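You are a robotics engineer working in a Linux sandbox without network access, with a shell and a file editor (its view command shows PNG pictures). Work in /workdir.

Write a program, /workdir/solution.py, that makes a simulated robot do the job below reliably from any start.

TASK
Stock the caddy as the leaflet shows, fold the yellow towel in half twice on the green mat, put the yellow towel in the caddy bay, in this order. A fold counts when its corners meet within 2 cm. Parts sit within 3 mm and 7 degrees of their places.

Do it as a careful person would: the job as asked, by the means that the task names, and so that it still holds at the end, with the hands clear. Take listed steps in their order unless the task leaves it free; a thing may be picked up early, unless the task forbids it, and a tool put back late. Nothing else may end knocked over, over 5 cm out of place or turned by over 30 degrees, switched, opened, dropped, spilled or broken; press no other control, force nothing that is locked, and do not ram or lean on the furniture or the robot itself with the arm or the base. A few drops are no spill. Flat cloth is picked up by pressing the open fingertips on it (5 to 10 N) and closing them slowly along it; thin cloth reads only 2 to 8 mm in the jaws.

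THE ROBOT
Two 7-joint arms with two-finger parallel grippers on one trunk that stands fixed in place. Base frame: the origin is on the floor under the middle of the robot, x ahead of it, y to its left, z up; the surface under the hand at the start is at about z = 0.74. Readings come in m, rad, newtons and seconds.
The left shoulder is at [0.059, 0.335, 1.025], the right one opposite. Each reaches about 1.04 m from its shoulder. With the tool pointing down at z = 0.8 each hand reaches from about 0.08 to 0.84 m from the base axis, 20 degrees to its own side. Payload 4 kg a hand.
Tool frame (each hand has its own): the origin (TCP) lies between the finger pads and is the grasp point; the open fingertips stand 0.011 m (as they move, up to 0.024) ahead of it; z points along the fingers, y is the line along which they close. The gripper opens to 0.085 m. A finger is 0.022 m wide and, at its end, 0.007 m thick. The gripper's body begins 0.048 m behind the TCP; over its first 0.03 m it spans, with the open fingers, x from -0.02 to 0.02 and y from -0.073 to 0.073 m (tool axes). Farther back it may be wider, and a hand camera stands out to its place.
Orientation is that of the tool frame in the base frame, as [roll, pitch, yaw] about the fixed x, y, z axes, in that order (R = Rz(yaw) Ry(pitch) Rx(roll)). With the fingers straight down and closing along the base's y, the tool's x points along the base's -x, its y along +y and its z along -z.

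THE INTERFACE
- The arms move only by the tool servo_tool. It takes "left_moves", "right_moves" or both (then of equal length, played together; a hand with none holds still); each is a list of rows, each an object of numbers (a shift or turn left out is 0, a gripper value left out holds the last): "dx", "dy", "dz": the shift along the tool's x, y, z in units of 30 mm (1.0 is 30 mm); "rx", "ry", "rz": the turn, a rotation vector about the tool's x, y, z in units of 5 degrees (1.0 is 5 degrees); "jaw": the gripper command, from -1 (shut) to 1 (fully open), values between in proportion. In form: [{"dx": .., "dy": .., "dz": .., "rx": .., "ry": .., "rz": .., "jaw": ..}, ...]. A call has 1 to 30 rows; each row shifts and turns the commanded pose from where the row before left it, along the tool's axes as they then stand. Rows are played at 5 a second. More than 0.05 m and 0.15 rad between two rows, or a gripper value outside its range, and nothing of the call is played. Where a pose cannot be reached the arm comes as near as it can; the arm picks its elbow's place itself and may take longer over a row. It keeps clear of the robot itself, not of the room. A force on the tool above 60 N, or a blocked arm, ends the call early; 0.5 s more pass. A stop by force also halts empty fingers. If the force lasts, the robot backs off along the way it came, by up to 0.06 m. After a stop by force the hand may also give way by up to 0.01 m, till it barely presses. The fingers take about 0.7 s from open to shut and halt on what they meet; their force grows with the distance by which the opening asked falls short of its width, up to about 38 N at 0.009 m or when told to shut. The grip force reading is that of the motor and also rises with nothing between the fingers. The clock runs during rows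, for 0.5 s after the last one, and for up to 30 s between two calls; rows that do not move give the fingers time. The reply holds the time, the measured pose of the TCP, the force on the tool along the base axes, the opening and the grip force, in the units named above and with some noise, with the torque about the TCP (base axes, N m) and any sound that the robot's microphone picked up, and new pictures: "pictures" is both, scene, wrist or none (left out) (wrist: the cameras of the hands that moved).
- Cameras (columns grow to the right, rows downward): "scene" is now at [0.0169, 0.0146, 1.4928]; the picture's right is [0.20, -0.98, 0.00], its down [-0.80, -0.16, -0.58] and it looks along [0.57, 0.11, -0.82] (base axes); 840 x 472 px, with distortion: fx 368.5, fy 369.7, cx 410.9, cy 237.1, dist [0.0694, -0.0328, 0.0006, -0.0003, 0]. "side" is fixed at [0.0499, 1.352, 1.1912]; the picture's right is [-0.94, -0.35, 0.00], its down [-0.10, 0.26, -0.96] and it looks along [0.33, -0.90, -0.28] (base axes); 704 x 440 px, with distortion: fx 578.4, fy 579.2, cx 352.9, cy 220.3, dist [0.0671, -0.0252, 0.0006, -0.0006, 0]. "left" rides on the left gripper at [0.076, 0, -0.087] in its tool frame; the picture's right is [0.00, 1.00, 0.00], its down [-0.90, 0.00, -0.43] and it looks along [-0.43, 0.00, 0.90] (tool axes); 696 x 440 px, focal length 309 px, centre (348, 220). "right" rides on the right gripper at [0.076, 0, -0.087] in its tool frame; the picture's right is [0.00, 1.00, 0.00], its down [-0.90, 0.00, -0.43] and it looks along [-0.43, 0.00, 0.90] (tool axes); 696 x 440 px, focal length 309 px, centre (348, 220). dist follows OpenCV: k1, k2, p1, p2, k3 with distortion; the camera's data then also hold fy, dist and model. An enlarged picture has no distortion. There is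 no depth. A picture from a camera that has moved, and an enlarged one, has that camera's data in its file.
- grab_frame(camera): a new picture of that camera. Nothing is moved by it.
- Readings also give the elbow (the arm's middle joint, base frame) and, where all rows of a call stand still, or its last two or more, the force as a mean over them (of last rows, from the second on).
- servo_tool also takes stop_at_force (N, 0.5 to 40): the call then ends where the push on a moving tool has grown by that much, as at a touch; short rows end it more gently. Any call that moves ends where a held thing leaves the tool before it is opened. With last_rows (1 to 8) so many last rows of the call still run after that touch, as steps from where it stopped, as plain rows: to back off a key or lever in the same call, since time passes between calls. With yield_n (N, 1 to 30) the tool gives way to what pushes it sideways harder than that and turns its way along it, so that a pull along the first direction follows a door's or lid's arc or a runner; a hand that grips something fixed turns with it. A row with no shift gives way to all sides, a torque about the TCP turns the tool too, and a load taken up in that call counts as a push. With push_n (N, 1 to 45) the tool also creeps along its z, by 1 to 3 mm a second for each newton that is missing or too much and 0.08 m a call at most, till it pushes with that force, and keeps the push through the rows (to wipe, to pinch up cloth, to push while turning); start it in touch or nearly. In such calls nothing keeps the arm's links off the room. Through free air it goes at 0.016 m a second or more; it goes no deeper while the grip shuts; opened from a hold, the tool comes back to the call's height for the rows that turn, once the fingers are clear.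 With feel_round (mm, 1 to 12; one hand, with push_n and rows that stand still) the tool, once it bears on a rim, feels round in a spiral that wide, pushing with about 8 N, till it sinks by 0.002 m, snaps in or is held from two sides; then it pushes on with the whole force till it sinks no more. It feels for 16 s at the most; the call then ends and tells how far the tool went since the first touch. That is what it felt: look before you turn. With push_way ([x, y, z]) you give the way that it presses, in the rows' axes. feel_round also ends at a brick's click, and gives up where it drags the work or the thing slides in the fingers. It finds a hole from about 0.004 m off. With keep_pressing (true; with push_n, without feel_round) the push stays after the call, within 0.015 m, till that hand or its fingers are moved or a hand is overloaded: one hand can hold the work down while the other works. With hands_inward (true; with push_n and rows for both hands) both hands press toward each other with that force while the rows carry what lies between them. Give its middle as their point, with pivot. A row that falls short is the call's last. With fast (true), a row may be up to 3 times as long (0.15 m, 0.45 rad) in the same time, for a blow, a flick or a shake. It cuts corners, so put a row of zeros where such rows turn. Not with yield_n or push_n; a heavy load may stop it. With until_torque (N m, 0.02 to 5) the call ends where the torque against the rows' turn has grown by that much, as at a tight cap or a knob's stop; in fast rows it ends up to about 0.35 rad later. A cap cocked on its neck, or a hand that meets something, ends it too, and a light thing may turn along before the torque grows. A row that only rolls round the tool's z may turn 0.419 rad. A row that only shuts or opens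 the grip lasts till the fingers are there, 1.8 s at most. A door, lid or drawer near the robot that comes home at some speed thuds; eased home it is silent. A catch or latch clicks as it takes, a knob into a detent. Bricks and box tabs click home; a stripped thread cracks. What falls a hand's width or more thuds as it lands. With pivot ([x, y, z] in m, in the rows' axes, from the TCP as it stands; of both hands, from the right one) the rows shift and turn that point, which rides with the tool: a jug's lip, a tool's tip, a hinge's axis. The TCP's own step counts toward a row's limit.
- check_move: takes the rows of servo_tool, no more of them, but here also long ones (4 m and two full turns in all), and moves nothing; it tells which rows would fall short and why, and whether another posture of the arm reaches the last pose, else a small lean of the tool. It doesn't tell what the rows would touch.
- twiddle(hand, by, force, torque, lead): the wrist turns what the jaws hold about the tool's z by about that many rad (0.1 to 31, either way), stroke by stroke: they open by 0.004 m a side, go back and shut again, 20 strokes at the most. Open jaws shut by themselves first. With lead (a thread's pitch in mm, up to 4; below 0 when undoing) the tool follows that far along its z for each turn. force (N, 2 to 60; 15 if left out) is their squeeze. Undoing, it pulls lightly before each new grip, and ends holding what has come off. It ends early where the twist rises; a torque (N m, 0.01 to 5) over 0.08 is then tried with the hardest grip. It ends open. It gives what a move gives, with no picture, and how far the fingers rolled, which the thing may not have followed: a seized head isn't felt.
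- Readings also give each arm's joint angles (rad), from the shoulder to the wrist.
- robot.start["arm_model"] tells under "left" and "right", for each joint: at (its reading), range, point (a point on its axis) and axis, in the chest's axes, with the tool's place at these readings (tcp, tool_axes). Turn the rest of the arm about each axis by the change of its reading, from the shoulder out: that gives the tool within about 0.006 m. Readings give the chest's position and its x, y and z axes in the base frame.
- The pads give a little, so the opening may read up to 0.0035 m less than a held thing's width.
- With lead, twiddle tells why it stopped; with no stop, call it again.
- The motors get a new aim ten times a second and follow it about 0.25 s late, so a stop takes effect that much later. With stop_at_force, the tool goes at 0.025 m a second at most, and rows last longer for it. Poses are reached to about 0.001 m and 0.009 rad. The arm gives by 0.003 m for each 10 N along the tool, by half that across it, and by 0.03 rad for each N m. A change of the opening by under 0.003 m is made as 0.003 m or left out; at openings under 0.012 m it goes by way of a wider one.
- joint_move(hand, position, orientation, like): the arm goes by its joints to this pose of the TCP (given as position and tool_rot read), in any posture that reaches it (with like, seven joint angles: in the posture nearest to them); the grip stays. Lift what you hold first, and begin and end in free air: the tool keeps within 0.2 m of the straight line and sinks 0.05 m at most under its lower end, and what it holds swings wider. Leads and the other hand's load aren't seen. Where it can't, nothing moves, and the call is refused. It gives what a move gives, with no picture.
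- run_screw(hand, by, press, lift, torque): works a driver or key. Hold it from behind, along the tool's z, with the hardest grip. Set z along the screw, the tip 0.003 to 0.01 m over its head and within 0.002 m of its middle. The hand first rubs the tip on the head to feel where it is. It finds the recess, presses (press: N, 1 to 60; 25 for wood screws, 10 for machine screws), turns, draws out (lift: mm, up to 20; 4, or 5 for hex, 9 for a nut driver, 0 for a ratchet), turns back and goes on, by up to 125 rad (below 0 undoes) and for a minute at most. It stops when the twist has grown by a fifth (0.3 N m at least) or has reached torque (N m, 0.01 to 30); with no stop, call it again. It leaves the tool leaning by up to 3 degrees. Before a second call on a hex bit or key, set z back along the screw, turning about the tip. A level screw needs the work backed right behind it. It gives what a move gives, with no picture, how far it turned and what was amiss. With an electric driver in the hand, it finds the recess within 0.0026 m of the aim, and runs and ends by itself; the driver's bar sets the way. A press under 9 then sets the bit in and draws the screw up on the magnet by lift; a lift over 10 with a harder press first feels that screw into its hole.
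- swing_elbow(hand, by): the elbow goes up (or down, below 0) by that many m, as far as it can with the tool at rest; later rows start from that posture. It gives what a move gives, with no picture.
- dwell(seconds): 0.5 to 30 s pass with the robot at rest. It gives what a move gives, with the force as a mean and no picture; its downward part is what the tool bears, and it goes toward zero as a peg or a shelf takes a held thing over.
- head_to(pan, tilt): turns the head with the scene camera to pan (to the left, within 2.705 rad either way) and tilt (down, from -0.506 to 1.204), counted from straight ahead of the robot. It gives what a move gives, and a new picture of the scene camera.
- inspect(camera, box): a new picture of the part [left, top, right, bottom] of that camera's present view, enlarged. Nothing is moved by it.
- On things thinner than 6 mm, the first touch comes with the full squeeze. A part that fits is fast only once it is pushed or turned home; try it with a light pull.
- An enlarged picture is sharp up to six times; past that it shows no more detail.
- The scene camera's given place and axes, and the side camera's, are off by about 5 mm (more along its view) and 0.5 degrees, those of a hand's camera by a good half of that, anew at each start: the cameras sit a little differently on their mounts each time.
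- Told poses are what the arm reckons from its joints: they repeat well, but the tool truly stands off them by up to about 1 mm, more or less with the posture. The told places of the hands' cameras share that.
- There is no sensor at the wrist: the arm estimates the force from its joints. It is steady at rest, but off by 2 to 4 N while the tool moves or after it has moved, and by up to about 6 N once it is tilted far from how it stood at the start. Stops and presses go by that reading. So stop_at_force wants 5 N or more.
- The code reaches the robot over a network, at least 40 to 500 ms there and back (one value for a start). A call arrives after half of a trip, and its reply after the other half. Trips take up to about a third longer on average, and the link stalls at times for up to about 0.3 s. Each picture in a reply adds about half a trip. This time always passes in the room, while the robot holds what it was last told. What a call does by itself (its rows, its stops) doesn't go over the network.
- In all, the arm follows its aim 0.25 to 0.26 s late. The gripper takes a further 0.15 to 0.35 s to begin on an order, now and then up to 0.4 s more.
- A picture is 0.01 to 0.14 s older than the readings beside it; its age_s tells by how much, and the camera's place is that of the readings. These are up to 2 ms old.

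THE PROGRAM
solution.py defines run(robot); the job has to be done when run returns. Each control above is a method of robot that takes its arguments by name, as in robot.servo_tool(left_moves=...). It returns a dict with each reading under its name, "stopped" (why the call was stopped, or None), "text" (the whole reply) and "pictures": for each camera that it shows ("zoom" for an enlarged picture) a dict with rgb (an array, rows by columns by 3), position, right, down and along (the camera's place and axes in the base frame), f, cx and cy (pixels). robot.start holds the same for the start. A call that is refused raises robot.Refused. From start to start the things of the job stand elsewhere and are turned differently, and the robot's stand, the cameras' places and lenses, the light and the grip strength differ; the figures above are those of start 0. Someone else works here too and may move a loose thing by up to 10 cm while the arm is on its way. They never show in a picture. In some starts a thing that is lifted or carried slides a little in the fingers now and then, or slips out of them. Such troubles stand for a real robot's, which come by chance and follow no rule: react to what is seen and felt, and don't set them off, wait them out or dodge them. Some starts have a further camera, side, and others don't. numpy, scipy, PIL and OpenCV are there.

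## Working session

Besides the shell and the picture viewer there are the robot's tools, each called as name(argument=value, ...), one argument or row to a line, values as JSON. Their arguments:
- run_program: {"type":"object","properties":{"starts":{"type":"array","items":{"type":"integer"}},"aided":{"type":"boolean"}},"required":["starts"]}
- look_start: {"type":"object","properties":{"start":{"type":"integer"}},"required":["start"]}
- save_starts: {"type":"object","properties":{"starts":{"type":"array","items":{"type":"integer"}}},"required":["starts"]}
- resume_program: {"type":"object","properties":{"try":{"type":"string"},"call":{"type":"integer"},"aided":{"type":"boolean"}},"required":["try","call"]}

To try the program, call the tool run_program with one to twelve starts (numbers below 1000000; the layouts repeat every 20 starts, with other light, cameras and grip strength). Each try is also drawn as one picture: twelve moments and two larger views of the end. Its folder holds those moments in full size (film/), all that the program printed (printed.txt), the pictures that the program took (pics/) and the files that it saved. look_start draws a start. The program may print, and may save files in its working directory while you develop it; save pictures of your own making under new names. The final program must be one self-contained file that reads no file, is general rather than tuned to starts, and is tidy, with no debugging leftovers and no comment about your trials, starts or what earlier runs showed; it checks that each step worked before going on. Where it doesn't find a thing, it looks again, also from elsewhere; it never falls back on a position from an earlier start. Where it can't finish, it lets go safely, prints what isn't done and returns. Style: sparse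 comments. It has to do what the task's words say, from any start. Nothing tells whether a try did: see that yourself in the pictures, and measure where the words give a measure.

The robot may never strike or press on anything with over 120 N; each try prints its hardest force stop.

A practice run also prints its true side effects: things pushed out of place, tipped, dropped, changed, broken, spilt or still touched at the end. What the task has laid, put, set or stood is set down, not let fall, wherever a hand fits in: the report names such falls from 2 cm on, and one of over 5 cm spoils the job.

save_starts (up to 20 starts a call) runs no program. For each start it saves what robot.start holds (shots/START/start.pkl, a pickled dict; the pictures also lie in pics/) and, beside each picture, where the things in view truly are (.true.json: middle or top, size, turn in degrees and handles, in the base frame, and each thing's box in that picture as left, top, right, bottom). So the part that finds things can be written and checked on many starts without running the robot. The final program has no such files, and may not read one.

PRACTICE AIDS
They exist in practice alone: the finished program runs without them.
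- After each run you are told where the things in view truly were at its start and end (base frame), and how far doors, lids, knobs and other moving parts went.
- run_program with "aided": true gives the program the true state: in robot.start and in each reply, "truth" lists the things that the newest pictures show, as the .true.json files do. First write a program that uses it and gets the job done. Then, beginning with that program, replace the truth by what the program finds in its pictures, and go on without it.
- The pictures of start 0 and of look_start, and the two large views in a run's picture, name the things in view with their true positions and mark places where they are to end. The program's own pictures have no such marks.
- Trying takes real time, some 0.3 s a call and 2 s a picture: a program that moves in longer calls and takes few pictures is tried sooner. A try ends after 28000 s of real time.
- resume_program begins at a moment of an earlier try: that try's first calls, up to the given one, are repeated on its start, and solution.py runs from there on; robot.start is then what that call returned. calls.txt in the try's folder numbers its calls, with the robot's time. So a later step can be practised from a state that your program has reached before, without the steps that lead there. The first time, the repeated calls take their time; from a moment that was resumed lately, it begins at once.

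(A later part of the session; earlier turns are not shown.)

View /workdir/tmp/m.png

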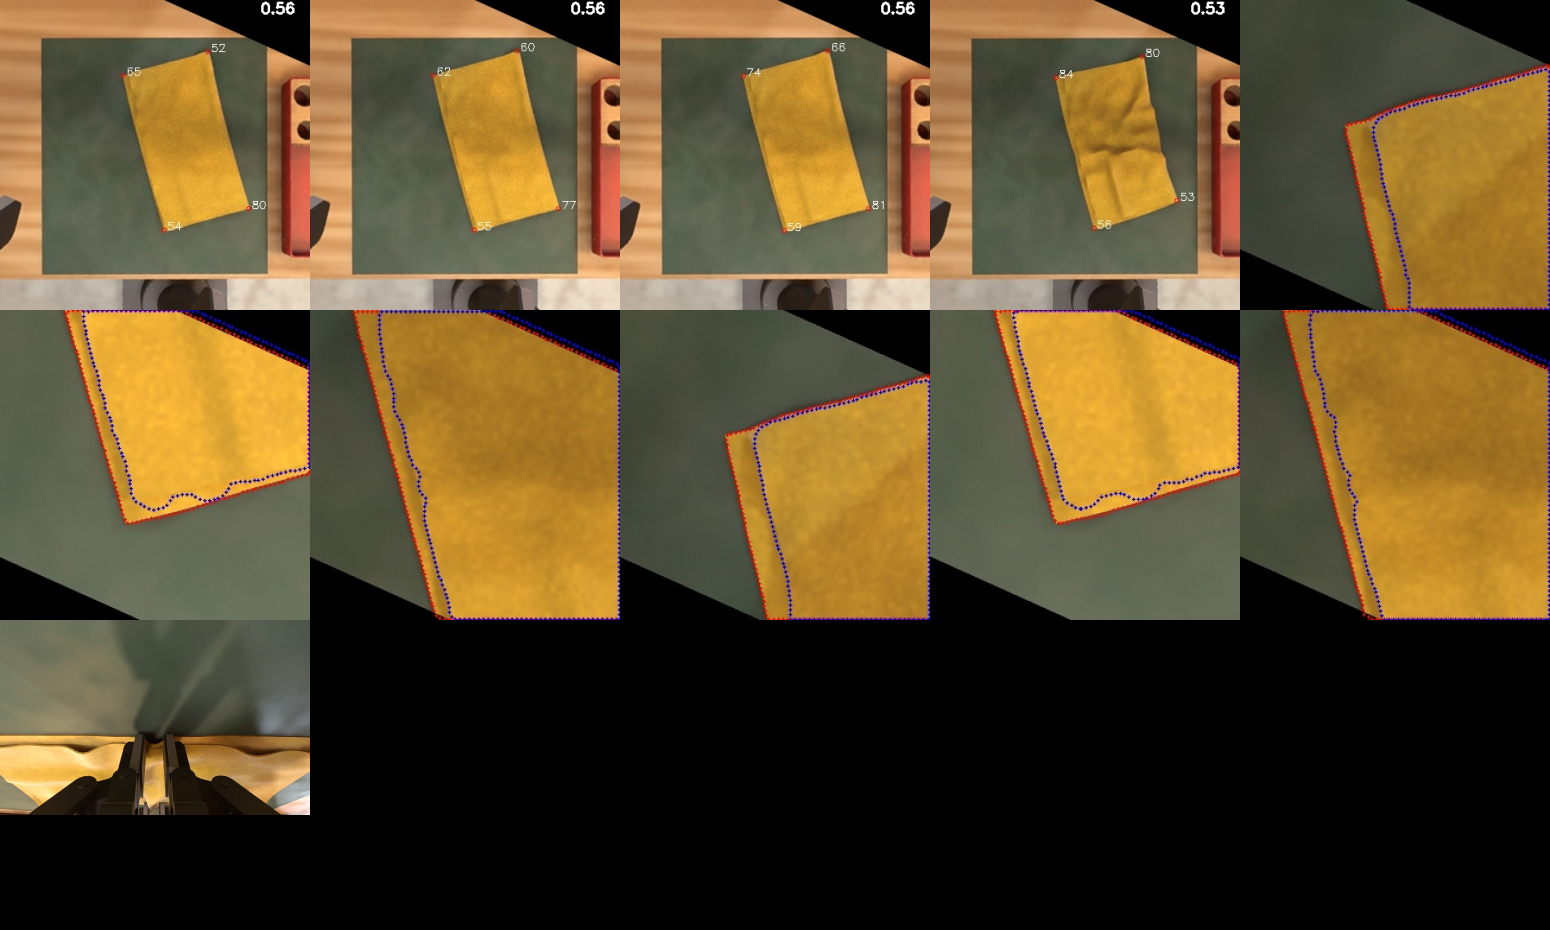

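```bash
cd /workdir && wc -l src/*.py exp/dbg.py && cat src/towel.py
```

```text
  263 src/base.py
   99 src/caddy.py
  182 src/cloth.py
  123 src/parts.py
   54 src/see.py
  222 src/shop.py
  656 src/towel.py
  199 exp/dbg.py
 1798 total


X, Y = np.eye(2)
SHUT_TIP = 0.024
SKEW = 0.25
BITE = 0.042
ROLL = 0.011
TILT = 0.9
LEANS = sorted((l for l in np.mgrid[-1.12:1.13:0.07, -1.12:1.13:0.07].reshape(2, -1).T if norm(l) < 1.13), key=norm)
SIDE_LEANS = np.array([0, 0.05, -0.05, 0.1, -0.1, 0.15, -0.15, 0.2, -0.2, 0.3, -0.3, 0.45, -0.45, 0.6, -0.6, 0.8, -0.8])


class Lost(Exception):
    """The towel left a hand, or the hands could not follow."""


class Grip:
    """A pinch with one fingertip set down at xy and the other w farther along closing.

    Level fingertips on the cloth take the top layer alone. Tilted, the first one ploughs in from outside an edge and takes every layer.
    """

    def __init__(self, xy, closing, w, tilt=0.0):
        self.xy, self.closing, self.w, self.tilt = xy, closing, w, tilt

    def pose(self):
        R = down(self.yaw, self.tilt * self.closing + self.side * heading(self.yaw))
        across = R[:, 1] * np.sign(R[:2, 1] @ self.closing)
        return at(self.xy, MAT + 0.0065 * self.tilt + 0.011 * abs(np.sin(self.side))) + self.w / 2 * across - tip(self.w) * R[:, 2], R

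    def heeled(self, w, height, dip=0.004):
        """The pose at opening w with the second fingertip at this height, and the first one lower by up to dip."""
        R = down(self.yaw, dip / ((self.w if dip > 0 else w) + 0.007) * self.closing + self.side * heading(self.yaw))
        across = R[:, 1] * np.sign(R[:2, 1] @ self.closing)
        return at(self.xy + self.w * self.closing, MAT + height + 0.011 * abs(np.sin(self.side))) - w / 2 * across - tip(w) * R[:, 2], R

    def ways(self, hand, posts, swing=0.0, cost=0.0, side_cost=1.0, lean=(0.0, 0.0)):
        """Copies for each yaw and side lean in which the hand can pinch so and then turn by swing."""
        found = []
        for yaw in bearing(self.closing) + np.array([1, -1]) * np.pi / 2:
            r = roll(hand, self.xy, yaw)
            if abs(r) > 2.7 or abs(r + swing) > 2.7 - 0.3 * min(abs(swing), 1):
                continue
            for side in SIDE_LEANS:
                way = copy.copy(self)
                way.yaw, way.side, way.cost = yaw, side + heading(yaw) @ lean, cost + side_cost * abs(side) + 0.02 * abs(r) + max(0, abs(r) - 2.4)
                p, R = way.pose()
                if in_reach(hand, p, R, 0.02) and in_reach(hand, p + 0.07 * UP, R, 0.02) and gap_to_posts(hand_balls(p, R, self.w), posts) > 0.005:
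                    way.balls = np.r_[hand_balls(p, R, self.w), arm_balls(hand, p, R)]
                    found.append(way)
        return found


def best_pair(lefts, rights):
    """The cheapest grips that keep the two arms apart, and their cost."""
    for f, g in sorted(itertools.product(lefts, rights), key=lambda t: t[0].cost + t[1].cost)[:2000]:
        if gap_between(f.balls, g.balls) > 0.025:
            return {"left": f, "right": g}, f.cost + g.cost
    return None, np.inf


def foot(cloth, grip, tip_xy):
    """Where the first fingertip goes for a grip at this tip of the outline."""
    if grip.tilt:
        return cloth.edge_before(tip_xy + 0.014 * grip.inward, grip.closing) - 0.005 * grip.closing
    return cloth.foothold(tip_xy, grip.closing, grip.w) - grip.w / 2 * grip.closing


def tip_grips(cloth, i, closing, slack, on_top, hand, posts, swing=0.0):
    """Ways to pinch point i of the outline, closing up to slack off this direction."""
    found = []
    for off in np.radians(np.arange(-90, 91, 15)):
        grip = Grip(None, heading(bearing(closing) + off), BITE, 0.0 if on_top else 0.06)
        if abs(off) < slack and grip.closing @ cloth.inward(i) > 0.3:
            grip.tip, grip.inward = cloth.rim[i], cloth.inward(i)
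            grip.xy = foot(cloth, grip, grip.tip)
            found += grip.ways(hand, posts, swing, 0.5 * abs(off), 0.4 if on_top else 1.0)
    return found


def posture(hand, xy, height, yaw, posts, lean=(0.0, 0.0)):
    """The pose with the shut fingertips here, leaning by as little as reach and the things on the table ask."""
    for extra in LEANS + LEANS[:1]:
        R = down(yaw, extra + lean)
        p = at(xy, MAT + height + 0.011 * np.sin(norm(extra))) - SHUT_TIP * R[:, 2]
        if in_reach(hand, p, R) and gap_to_posts(hand_balls(p, R, 0.02)[4:], posts) > 0.012:
            break
    return p, R


class Bar:
    """Both hands with the towel between them, as the ends of a level bar that points from the right hand to the left."""

    def __init__(self, job):
        self.job, self.posts, self.tilt = job, job.posts(), 0.0
        self.measure()
        self.yaws = {h: yaw_lean(job.rot(h))[0] - self.angle for h in HANDS}

    def measure(self):
        left, right = (self.job.fingertips(h)[:2] for h in HANDS)
        self.middle, self.length, self.angle = (left + right) / 2, norm(left - right), bearing(left - right)

    def poses(self, xy, height, angle, length, tilt):
        for apart, way in itertools.product(np.arange(0, 0.6, 0.05), (unit(heading(angle) + Y), Y)):
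            poses = {h: posture(h, xy + s * length / 2 * heading(angle), height, self.yaws[h] + angle, self.posts, tilt * left_of(heading(angle)) - s * apart * way)
                     for h, s in zip(HANDS, (1, -1))}
            if gap_between(*(np.r_[hand_balls(*poses[h], 0.02), arm_balls(h, *poses[h])] for h in HANDS)) > 0.02:
                break
        return poses

    def go(self, *stops, angle=None, length=None, tilt=None, speed=0.12, strict=True, **options):
        """Through these stops, each a middle and a height over the mat; angle, length and the hands' tilt change on the way to the first."""
        self.measure()
        now = np.r_[self.middle, self.job.fingertips("left")[2] - MAT, self.angle, self.length, self.tilt]
        angle, length, self.tilt = self.angle + (0 if angle is None else wrap(angle - self.angle)), length or self.length, tilt or self.tilt
        steps = []
        for xy, height in stops:
            goal = np.r_[xy, height, angle, length, self.tilt]
            n = int(max(norm((goal - now)[:3]) / 0.1, norm((goal - now)[3:]) / 0.3)) + 1
            steps += [self.poses(q[:2], *q[2:]) for q in np.linspace(now, goal, n + 1)[1:]]
            now = goal
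        self.job.go({h: [s[h] for s in steps] for h in HANDS}, speed, **options)
        self.measure()
        short = not options and max(norm(self.job.pos(h) - steps[-1][h][0]) for h in HANDS) > 0.01
        if strict and (short or not all(map(self.job.holds_cloth, HANDS))):
            log("LOST", short, [self.job.width(h) for h in HANDS])
            raise Lost

    def lay(self, end, way, drop, graze, low, angle, speed=0.08, strict=True, tilt=None, sink=0.022):
        """Draws the cloth, which hangs by drop, down along way until the fingertips are at end; first its tail skims along for graze."""
        start = end - (drop - sink + graze) * way
        self.go((start, drop + 0.03), angle=angle, tilt=tilt, speed=speed + 0.02, strict=strict)
        self.go((start, drop + 0.006), (start + graze * way, drop - sink), (end - 0.03 * way, low + 0.022), (end, low), speed=speed, strict=strict)


class Spreader(Bench):
    """Gets the towel to lie flat on the mat."""

    def fingertips(self, hand):
        return self.pos(hand) + SHUT_TIP * self.rot(hand)[:, 2]

    def holds_cloth(self, hand):
        return self.jaw[hand] < -0.99 and self.width(hand) > 0.0003

    def aside(self, hand):
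        p = np.array([min(self.mat[0], 0.45), self.mat[1] + 0.45 * np.sign(SHOULDER[hand][1]), 1.05])
        return p, down(outward(hand, p) + np.pi)

    def make_room(self, hand):
        other = HANDS[hand == "left"]
        if norm(self.pos(other) - self.aside(other)[0]) > 0.02:
            self.go({other: [self.leaning(other, at(self.pos(other), max(self.pos(other)[2], 0.96))), self.aside(other)]}, speed=0.24)

    def survey_towel(self):
        way = heading(outward("left", self.mat))
        if min(self.pos(h)[2] for h in HANDS) < 0.9:
            self.rise(HANDS)
        self.go({"left": [(at(self.mat - 0.125 * way, 1.16), down(bearing(-way), 0.42 * way), MAX_OPEN)], "right": [(*self.aside("right"), 0.04)]}, speed=0.24)
        self.view = self.look("left")
        self.green = mat_colour(self.view, self.mat)
        return self.cloth_in(self.view, Plan(self.mat, 0.36, 0.0015, MAT + 0.003))

    def cloth_in(self, view, plan):
        return Cloth(yellow(view, plan, self.mat, mat_colour(view, self.mat, self.green)), plan)

    def close_look(self, hand, xy, half):
        return self.cloth_in(self.look(hand), Plan(xy, half, 0.001, MAT + 0.002))

    def layers(self, hand, view, xy):
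        """The outlines of the whole towel and of its top layer near xy, from an enlarged part of this view."""
        size = np.array(view.rgb.shape[1::-1])
        half = np.clip(0.085 * view.K[0, 0] / norm(view.pos - at(xy, MAT)) / size[0], 1 / 12, 0.49) * size
        middle = np.clip(view.project(at(xy, MAT)), half, size - half)
        box = [int(v) for v in np.r_[middle - half, middle + half]]
        zoomed = View(self.note(self.robot.inspect(camera=hand, box=box))["pictures"]["zoom"]).corrected(self.mount[hand])
        whole = self.cloth_in(zoomed, Plan(xy, 0.065, 0.0005, MAT + 0.004))
        top = whole.found and top_layer(zoomed, whole)
        layer_picture(self, zoomed, whole, top)
        if not (top and top.found):
            raise Lost
        return whole, top

    def hover(self, grips, w=None):
        poses = {h: grip.pose() for h, grip in grips.items()}
        high = {h: at(p[:2] + 0.06 * (len(grips) - 1) * np.sign(SHOULDER[h][1]) * Y, 0.95) for h, (p, R) in poses.items()}
        self.go({h: [(high[h], reaching(h, high[h], *yaw_lean(R)), w or grips[h].w), (p + 0.07 * UP, R)] for h, (p, R) in poses.items()}, speed=0.22)
        if max(norm(self.pos(h) - p - 0.07 * UP) for h, (p, R) in poses.items()) > 0.006:
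            log("NOT THERE")
            raise Lost

    def gather(self, grips):
        """Presses the fingertips on the cloth and draws it up into a ridge between them."""
        poses = {h: grip.pose() for h, grip in grips.items()}
        if self.go({h: [(p - 0.007 * R[:, 2] + 0.023 * UP, R), (p - 0.007 * R[:, 2],)] for h, (p, R) in poses.items()}, speed=0.1)["stopped"]:
            raise Lost
        rows = {}
        for h, grip in grips.items():
            widths = np.linspace(grip.w, 0.014, 6)
            slide = bool(grip.tilt) * np.sign(poses[h][1][:2, 1] @ grip.closing) * (widths[0] - widths[1]) / 2 / 0.03
            rows[h] = [{"jaw": self.jaw[h]}] * 4 + [{"dy": slide, "jaw": 2 * w / MAX_OPEN - 1} for w in widths[1:]]
        self.play(rows, push_n=5)
        log("   down", [round(1000 * (self.fingertips(h)[2] - MAT), 1) for h in grips], [round(self.force(h)[2], 1) for h in grips], [grips[h].side for h in grips])

    def nip(self, grips):
        self.go({h: [(self.pos(h) + z / 1000 * UP, None, 0.0) for z in (1, 1.5, 2, 2.5, 3, 3.5, 4, 6, 12, 20, 28)] for h in grips})
        self.check_hold(grips)

    def check_hold(self, grips):
        log("   pinched", [self.width(h) for h in grips])
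        if not all(map(self.holds_cloth, grips)):
            self.go({h: [(self.pos(h) - 0.02 * UP,)] for h in grips}, speed=0.1)
            self.let_go({h: -grip.closing for h, grip in grips.items()}, 0.02, 0.03)
            raise Lost

    def pinch(self, grips):
        self.gather(grips)
        self.nip(grips)

    def pinch_tips(self, grips, peel=False):
        self.hover(grips)
        for h, grip in grips.items():
            close = self.layers(h, self.look(h), grip.tip + 0.02 * grip.inward)[1] if peel else self.close_look(h, grip.tip, 0.1)
            found = [xy for xy in (close.farthest(-grip.inward, grip.tip, reach) for reach in (0.02, 0.05)) if xy is not None]
            if not found:
                log("NO TIP")
                self.let_go_at.append(grip.tip)
                raise Lost
            grip.xy = foot(close, grip, found[-1 if peel else 0])
        self.pinch(grips)

    def rise(self, hands):
        self.go({h: [self.leaning(h, at(self.pos(h)[:2] + k * np.sign(SHOULDER[h][1]) * Y, max(self.pos(h)[2], z))) for k, z in ((0.015, 0.88), (0.06, 0.96))] for h in hands})

    def let_go(self, ways, w, sweep, rise=True):
        """Opens toward each hand's way and strokes on along it, so that the pinched ridge lies down flat."""
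        start = {h: self.pos(h) for h in ways}
        self.go({h: [(start[h] + at(way * w * k / 4, 0), None, w * k / 2) for k in (1, 2)] + [(None,)] * 2 for h, way in ways.items()})
        self.go({h: [self.leaning(h, start[h] + at(way * (w / 2 + k * sweep), z)) for k, z in ((1, 0), (1.3, 0.05))] for h, way in ways.items()}, speed=0.06)
        self.let_go_at = [p[:2] for p in start.values()]
        if rise:
            self.rise(ways)

    def shake_out(self, cloth, on_top):
        """Hangs the towel from one outlying point and draws it down across the mat, which leaves a corner at its tail."""
        tips = sorted(cloth.tips(), key=lambda t: -0.05 * t[1] - norm(cloth.rim[t[0]] - cloth.centre) - self.dice.normal(0, 0.01))
        posts = self.posts()
        for i, _ in tips:
            grips = tip_grips(cloth, i, cloth.inward(i), 1.2, on_top, "left", posts)
            if grips:
                break
        else:
            raise Unfinished("the towel is out of reach")
        grip = min(grips, key=lambda g: g.cost)
        drawing("it%02d" % self.round, self.view, cloth, [grip.tip])
        if grip.tip[1] < self.mat[1] - 0.17:
            self.park("right")
        self.pinch_tips({"left": grip})
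        way, start = unit((0.6, 0.8)), self.mat - 0.15
        stops = ((start, 0.46), (start, 0.42), (start + 0.36 * way, 0.07), (start + 0.42 * way, 0.01))
        path = [posture("left", xy, height, bearing(way) + np.pi / 2, posts) for xy, height in stops]
        self.go({"left": [posture("left", self.fingertips("left"), height, grip.yaw, posts) for height in (0.15, 0.36)] + path[:1]})
        self.go({"left": path[1:]}, speed=0.12)
        self.let_go({"left": way}, 0.03, 0.02)

    def pair_grips(self, cloth, i, j, on_top):
        """The best grips at these two points of the outline and the way to lay the towel out from them, with their cost."""
        best = (np.inf, None, None)
        for ends, way in (((i, j), X), ((j, i), -X)):
            swing = wrap(np.pi / 2 - bearing(cloth.rim[ends[0]] - cloth.rim[ends[1]]))
            if abs(swing) < 2.0:
                closing = left_of(cloth.rim[j] - cloth.rim[i])
                grips, cost = best_pair(*(tip_grips(cloth, k, closing, 1.6, on_top(k), h, self.posts(), swing) for h, k in zip(HANDS, ends)))
                best = min(best, (0.04 * cost + 0.005 * abs(swing) + 0.025 * (way[0] < 0), grips, way), key=lambda b: b[0])
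        return best

    def choose_pair(self, cloth):
        """Grips at two points that likely lie on one edge of the towel, the way to lay it, and whether these are its corners."""
< truncated lines 288-396 >
...l by lifting it along the fold line and laying the hanging halves down on each other."""

    def line_grips(self, quad, swing_to, inset, leans=(0.0, 0.0)):
        """Top grips at both ends of the line that halves the quad from side to side, closing across that line."""
        a, b, c, d = left_first(quad)
        ends = (a + b) / 2, (c + d) / 2
        swing, closing = wrap(swing_to - bearing(ends[0] - ends[1])), -left_of(unit(ends[0] - ends[1]))
        ways = []
        for h, xy, lean in zip(HANDS, ends, leans):
            inward = unit(quad.mean(0) - xy)
            ways.append(Grip(xy + inset * inward - 0.022 * closing, closing, 0.044).ways(h, self.posts(), swing, 0.0, 10.0 if h == "left" else 1.0, lean * inward))
        grips, _ = best_pair(*ways)
        if not grips:
            raise Lost
        return grips

    def centre_grip(self, hand, grip, inset, length=0.0):
        """Moves a hovering grip to the middle of its edge; what the edge lacks of length is rucked up at its far end."""
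        inward = left_of(grip.closing) * (-1 if hand == "left" else 1)
        xy = grip.xy + grip.w / 2 * grip.closing
        cloth = self.close_look(hand, xy, 0.2)
        if not cloth.found:
            raise Lost
        edge = xy - inward * cloth.reach(xy, -inward, np.outer(np.linspace(-0.025, 0.025, 6), grip.closing))
        ahead, behind = (cloth.reach(edge, s * grip.closing, np.outer(np.linspace(0.012, 0.05, 8), inward)) for s in (1, -1))
        middle = edge + inset * inward + (ahead - behind + max(length - ahead - behind, 0) * grip.closing[0]) / 2 * grip.closing
        log("   centre", hand, "moved", mm([(middle - xy) @ grip.closing, (middle - xy) @ inward]), "edge", mm(ahead + behind))
        if abs((middle - xy) @ grip.closing) > 0.025 or norm(middle - xy) > 0.045:
            raise Lost
        grip.xy = middle - grip.w / 2 * grip.closing

    def drag(self, shifts):
        """Sets the hovering fingertips down on the top layer and draws it along."""
        rows = {}
        for h, shift in shifts.items():
            still = {"jaw": self.jaw[h]}
            rows[h] = [still] * 4 + [dict(still, **dict(zip(("dx", "dy", "dz"), self.rot(h).T @ at(shift, 0) / 4 / 0.03)))] * 4
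        self.play(rows, push_n=4)
        log("   dragged", [(round(1000 * (self.fingertips(h)[2] - MAT), 1), round(self.force(h)[2], 1)) for h in shifts])
        self.go({h: [(self.pos(h) + 0.03 * UP,)] for h in shifts}, speed=0.1)

    def first_fold(self, cloth):
        grips = self.line_grips(cloth.quad(), SKEW, 0.021)
        self.hover(grips)
        length = max(SIDES, key=lambda side: abs(side - norm(grips["left"].xy - grips["right"].xy) - 0.042))
        for h in HANDS:
            self.centre_grip(h, grips[h], 0.021, length)
        aims(self, grips)
        self.pinch(grips)
        bar, way, drop = Bar(self), -left_of(heading(SKEW)), length / 2 - 0.017
        end = np.array([np.clip(0.56, self.mat[0] - 0.02, self.mat[0] + 0.04), self.mat[1] - 0.12])
        bar.go((bar.middle, drop + 0.03), speed=0.1)
        bar.lay(end, way, drop, 0.16, 0.008, SKEW)
        spots = {h: (self.pos(h) - at(0.025 * way, 0), self.rot(h)) for h in HANDS}
        self.let_go({h: way for h in HANDS}, 0.016, 0.025, False)
        gaps(self, "fold1", way, heading(SKEW), True)
        # The second fold needs a strip of the lower layer bare.
        self.go({h: [(p + 0.04 * UP, R), (p,)] for h, (p, R) in spots.items()}, speed=0.1)
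        self.drag({h: ROLL * way for h in HANDS})
        self.rise(HANDS)
        gaps(self, "rolled", way, heading(SKEW), True)

    def nudge(self, xy, shift):
        log("   nudge", mm(shift))
        yaw, posts = outward("left", xy) + np.pi, self.posts()
        if not self.fly("left", *posture("left", xy, 0.05, yaw, posts), 0.012):
            raise Lost
        self.move("left", *posture("left", xy, 0.014, yaw, posts), speed=0.1)
        self.drag({"left": shift})

    def stack(self, corner, u, v, view):
        """The tips of the outline and the top layer's corner, at a corner whose sides face u and v."""
        way = unit(u + v)
        whole, top = self.layers("left", view, corner - 0.03 * way)
        tips = [whole.farthest(unit(way + k * (u - v))) for k in (0.35, 0, -0.35)]
        inset = sum(a * bare(whole, top, tips[1], a, np.outer(np.linspace(0.02, 0.05, 7), -b), 70) for a, b in ((u, v), (v, u)))
        return np.array(tips), min(top.farthest(way) + 0.002 * way, tips[1] - inset, key=lambda p: p @ way)

    def check_half(self, cloth, slack):
        """The nudges that the once folded towel still needs, or None if it is past nudging."""
        a, b, c, d = left_first(cloth.quad())
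        out, (width, length) = unit(a + b - c - d), cloth.box()
        if not (0.145 < width < 0.19 and 0.285 < length < 0.36):
            return None
        nudges, middle = [], (a + b) / 2
        for corner in (a, b):
            side = unit(corner - middle)
            tips, top = self.stack(corner, out, side, self.view)
            shift = tips[0] - 0.007 * out - top
            log("   half", "top", mm([(top - tips[0]) @ out, (top - tips[0]) @ side]), "tip", mm([(tips[0] - corner) @ out, (tips[0] - corner) @ side]))
            if (corner - tips[0]) @ out > 0.013 + slack or norm(shift) > 0.06:
                return None
            if norm(shift) > 0.011 + slack:
                nudges.append((top - 0.022 * unit(out + side), shift))
        self.strip = bare(*self.layers("left", self.view, middle - 0.03 * out), middle, out, np.outer(np.linspace(-0.025, 0.025, 7), side), 40)
        log("   strip", mm(self.strip))
        if not nudges and self.strip < 0.007:
            nudges.append(((c + d) / 2 + 0.035 * out, (self.strip - 0.012) * out))
        return nudges

    def check_square(self, cloth, view, slack):
        """The same for the twice folded towel, whose corners lie far and to the left."""
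        a, b, c, d = left_first(cloth.quad())
        out, side = unit(a + b - c - d), unit(a + d - b - c)
        depth = norm(a + b - c - d) / 2
        log("   square", mm(cloth.box()), "depth", mm(depth - self.depth))
        if cloth.box()[0] < 0.14 or cloth.box()[1] > 0.19 + slack or abs(depth - self.depth - 0.003) > 0.014 + slack:
            return None
        tips, top = self.stack(a, out, side, view)
        points = np.r_[tips, [top]]
        spread = np.linalg.norm(points[:, None] - points, axis=-1)
        log("   square", "top", mm([(top - tips[1]) @ out, (top - tips[1]) @ side]), "tips", mm(spread[:3, :3].max()), "all", mm(spread.max()), "tip", mm([(tips[1] - a) @ out, (tips[1] - a) @ side]))
        if spread[:3, :3].max() > 0.015 + slack or spread.max() > 0.025 + slack:
            return None
        return [(top - 0.022 * unit(out + side), tips[1] - 0.003 * unit(out + side) - top)] if spread.max() > 0.015 + slack else []

    def pinch_both_layers(self, grips):
        """The leaning left fingertips bear on the bare strip of the lower layer, whose ridge takes the upper one with it."""
        self.gather(grips)
        zoom(self, "left", "zg%02d" % self.round)
        self.go({h: [(self.pos(h) + z / 1000 * UP, None, 0.0) for z in (1, 1.5, 2, 2.5, 3, 3.5, 4, 4)] for h in HANDS})
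        log("   pinched", [self.width(h) for h in grips])
        if self.width("left") < 0.0028 or not self.holds_cloth("right"):
            self.play({h: [{"jaw": 2 * w / MAX_OPEN - 1} for w in (0.012, 0.012, 0.012, 0.012, 0.02, 0.028, 0.036, 0.044, 0.044, 0.044)] for h in HANDS}, push_n=4)
            self.go({h: [(self.pos(h) + 0.04 * UP,)] for h in HANDS}, speed=0.1)
            raise Lost

    def slip_out(self, way):
        """The upper finger of each tilted hand lifts off the fold, and the lower one is drawn out from under it."""
        paths = {}
        for h in HANDS:
            p, upper = self.pos(h), self.rot(h)[:, 1] * np.sign(self.rot(h)[2, 1])
            paths[h] = [(p + 0.004 * upper, None, 0.012), (p + 0.007 * upper, None, 0.018), (None,), (None,), (p + 0.007 * upper + at(0.02 * way, 0.002),), (p + at(0.03 * way, 0.05),)]
        self.go(paths, speed=0.06)
        self.rise(HANDS)

    def second_fold(self, cloth):
        grips = self.line_grips(cloth.quad(), 0.0, 0.01, (0.4, 0.0))
        self.hover(grips)
        self.centre_grip("left", grips["left"], np.clip(self.strip / 2 + 0.006, 0.009, 0.013))
        self.centre_grip("right", grips["right"], 0.011)
        aims(self, grips)
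        self.pinch_both_layers(grips)
        self.depth = cloth.box()[1] / 2
        bar, drop = Bar(self), self.depth - 0.017
        end = np.array([placed(self.caddy, BAY)[0] - 0.004, self.mat[1] - 0.14])
        bar.go((bar.middle, drop + 0.03), speed=0.1)
        hanging(self)
        bar.go((np.array([end[0], bar.middle[1]]), drop + 0.03), angle=0.0, speed=0.1)
        # Tilted hands bend the layers less, so they slide less on each other.
        bar.lay(end, -Y, drop, 0.14, 0.013, 0.0, tilt=TILT, sink=0.035)
        self.slip_out(-Y)
        gaps(self, "fold2", -Y, X, True)

    def clamp(self, grips):
        """The inner fingertip holds the layers down while the outer one ploughs in under their edge."""
        self.go({h: [g.heeled(g.w, z) for z in (0.035, 0.01)] for h, g in grips.items()}, speed=0.1)
        paths = {}
        for h, g in grips.items():
            widths = np.linspace(g.w, 0.014, 6)
            paths[h] = [(*g.heeled(g.w, 0.01), g.w)] * 4 + [(*g.heeled(v, 0.01), w) for v, w in zip(widths, [*widths[1:], 0.014])]
        self.go(paths, push_n=5)
        steps = ((0, 0.5), (2, 1), (4, 1.5), (4, 1.5), (4, 2), (4, 2), (4, 6), (4, 12))
        self.go({h: [(self.pos(h) + at(k * g.closing, z) / 1000, None, 0.0) for k, z in steps] for h, g in grips.items()})
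        self.check_hold(grips)

    def take_square(self, cloth):
        """Grips the folded towel near both ends of its closed edge, which faces the caddy."""
        quad, lanes = cloth.quad(), np.linspace(-0.01, 0.01, 3)
        k = np.argmin((quad + np.roll(quad, -1, 0))[:, 1])
        along = unit(quad[(k + 1) % 4] - quad[k])
        inward = left_of(along)
        front = cloth.centre - (cloth.reach(cloth.centre, -inward, np.outer(lanes, along)) - 0.025) * inward

        def toe(cloth, hand):
            side, inset = (along, 0.021) if hand == "left" else (-along, 0.017)
            xy = front + side * (cloth.reach(front, side, np.outer(lanes, inward)) - inset)
            return xy - inward * (cloth.reach(xy, -inward, np.outer(0.7 * lanes, along)) + 0.007)

        grips, _ = best_pair(*(Grip(toe(cloth, h), inward, w, 0.15).ways(h, self.posts(), 0.6) for h, w in zip(HANDS, (0.037, 0.035))))
        if not grips:
            raise Lost
        log("   clamp", [(round(g.yaw, 2), g.side) for g in grips.values()])
        self.hover(grips)
        for h, grip in grips.items():
            close = self.cloth_in(self.look(h), Plan(cloth.centre, 0.14, 0.001, MAT + 0.005))
            if not close.found or norm(toe(close, h) - grip.xy) > 0.02:
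                raise Lost
            log("   toe moved", mm([(toe(close, h) - grip.xy) @ inward, (toe(close, h) - grip.xy) @ along]))
            grip.xy = toe(close, h)
        self.clamp(grips)

    def carry(self, cloth):
        """Draws the folded towel over the caddy's wall into the bay; its tail never hangs free, which would shift the layers."""
        self.take_square(cloth)
        bar = Bar(self)
        stops = [(placed(self.caddy, BAY + (-0.002, y)), height) for y, height in ((0.19, 0.045), (0.14, 0.072), (0.09, 0.075), (0.0, 0.055), (-0.055, 0.016))]
        bar.go(*stops[:3], angle=self.caddy[2], speed=0.07)
        bar.go(*stops[3:], speed=0.07)
        self.let_go({h: -left_of(heading(self.caddy[2])) for h in HANDS}, 0.02, 0.0)
        gaps(self, "bay", -Y, X, True)

    def look_in_bay(self):
        bay = at(placed(self.caddy, BAY), FLOOR)
        self.park("right")
        self.fly("left", *eye_pose("left", bay, outward("left", bay) + np.pi, 0.3, -0.06), MAX_OPEN)
        self.view = self.look("left")
        return self.cloth_in(self.view, Plan(bay, 0.2, 0.001, MAT + 0.006))

    def lies_in_bay(self):
        cloth = self.look_in_bay()
        drawing("it99", self.view, cloth)
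        if not cloth.found or (np.abs(local(self.caddy, cloth.rim) - BAY) > BAY_HALF + 0.004).any():
            return False
        return self.check_square(cloth, self.view, 0.004 + self.slack()) == []

    def slack(self):
        return min(0.0015 * max(self.unfoldings - 2, 0), 0.005)

    def next_step(self, cloth):
        """Takes the towel one step further from what it looks like now; True once it lies folded in the bay."""
        if self.folds:
            folds, self.folds = self.folds, 0
            nudges = self.check_half(cloth, self.slack()) if folds == 1 else self.check_square(cloth, self.view, self.slack())
            self.tries += 1
            if nudges is None or self.tries > 4:
                self.unfoldings += 1
                return self.flatten(cloth, True)
            self.folds = folds
            for xy, shift in nudges:
                self.nudge(xy, shift)
            if nudges:
                return False
            if folds == 2:
                self.carry(cloth)
                self.folds = 0
                return self.lies_in_bay()
            self.second_fold(cloth)
            self.folds, self.tries = 2, 0
            return False
        (short, stray), share = cloth.flaws(), cloth.area / AREA
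        ease = min(0.0007 * max(self.flips - 3, 0), 0.004)
        if not (share > 0.985 - 3 * ease and short.max() < 0.009 + ease and stray < 0.013 + ease):
            if share > 0.92 and self.smooth(cloth):
                return False
            if not (share > 0.98 - 3 * ease and min(max(lack for lack, _, _ in cloth.lacks(self.laid)), short.max()) < 0.013 and stray < 0.015 + ease):
                return self.flatten(cloth, False)
        try:
            self.first_fold(cloth)
        except Lost:
            self.refusals += 1
            if self.refusals % 2 or any(map(self.holds_cloth, HANDS)):
                raise
            return self.flatten(self.survey_towel(), False)
        self.folds, self.flips, self.tries = 1, 0, 0

    def fold(self):
        self.dice, self.let_go_at, self.laid, self.ironed = np.random.default_rng(0), [], X, []
        self.folds = self.flips = self.tries = self.unfoldings = self.refusals = 0
        for self.round in range(ROUNDS):
            cloth = self.survey_towel()
            if not cloth.found:
                raise Unfinished("the towel was not found")
            if progress(self, cloth):
                return
            try:
                if self.next_step(cloth):
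                    return
            except Lost:
                self.recover()
        raise Unfinished("the towel is not folded")
```

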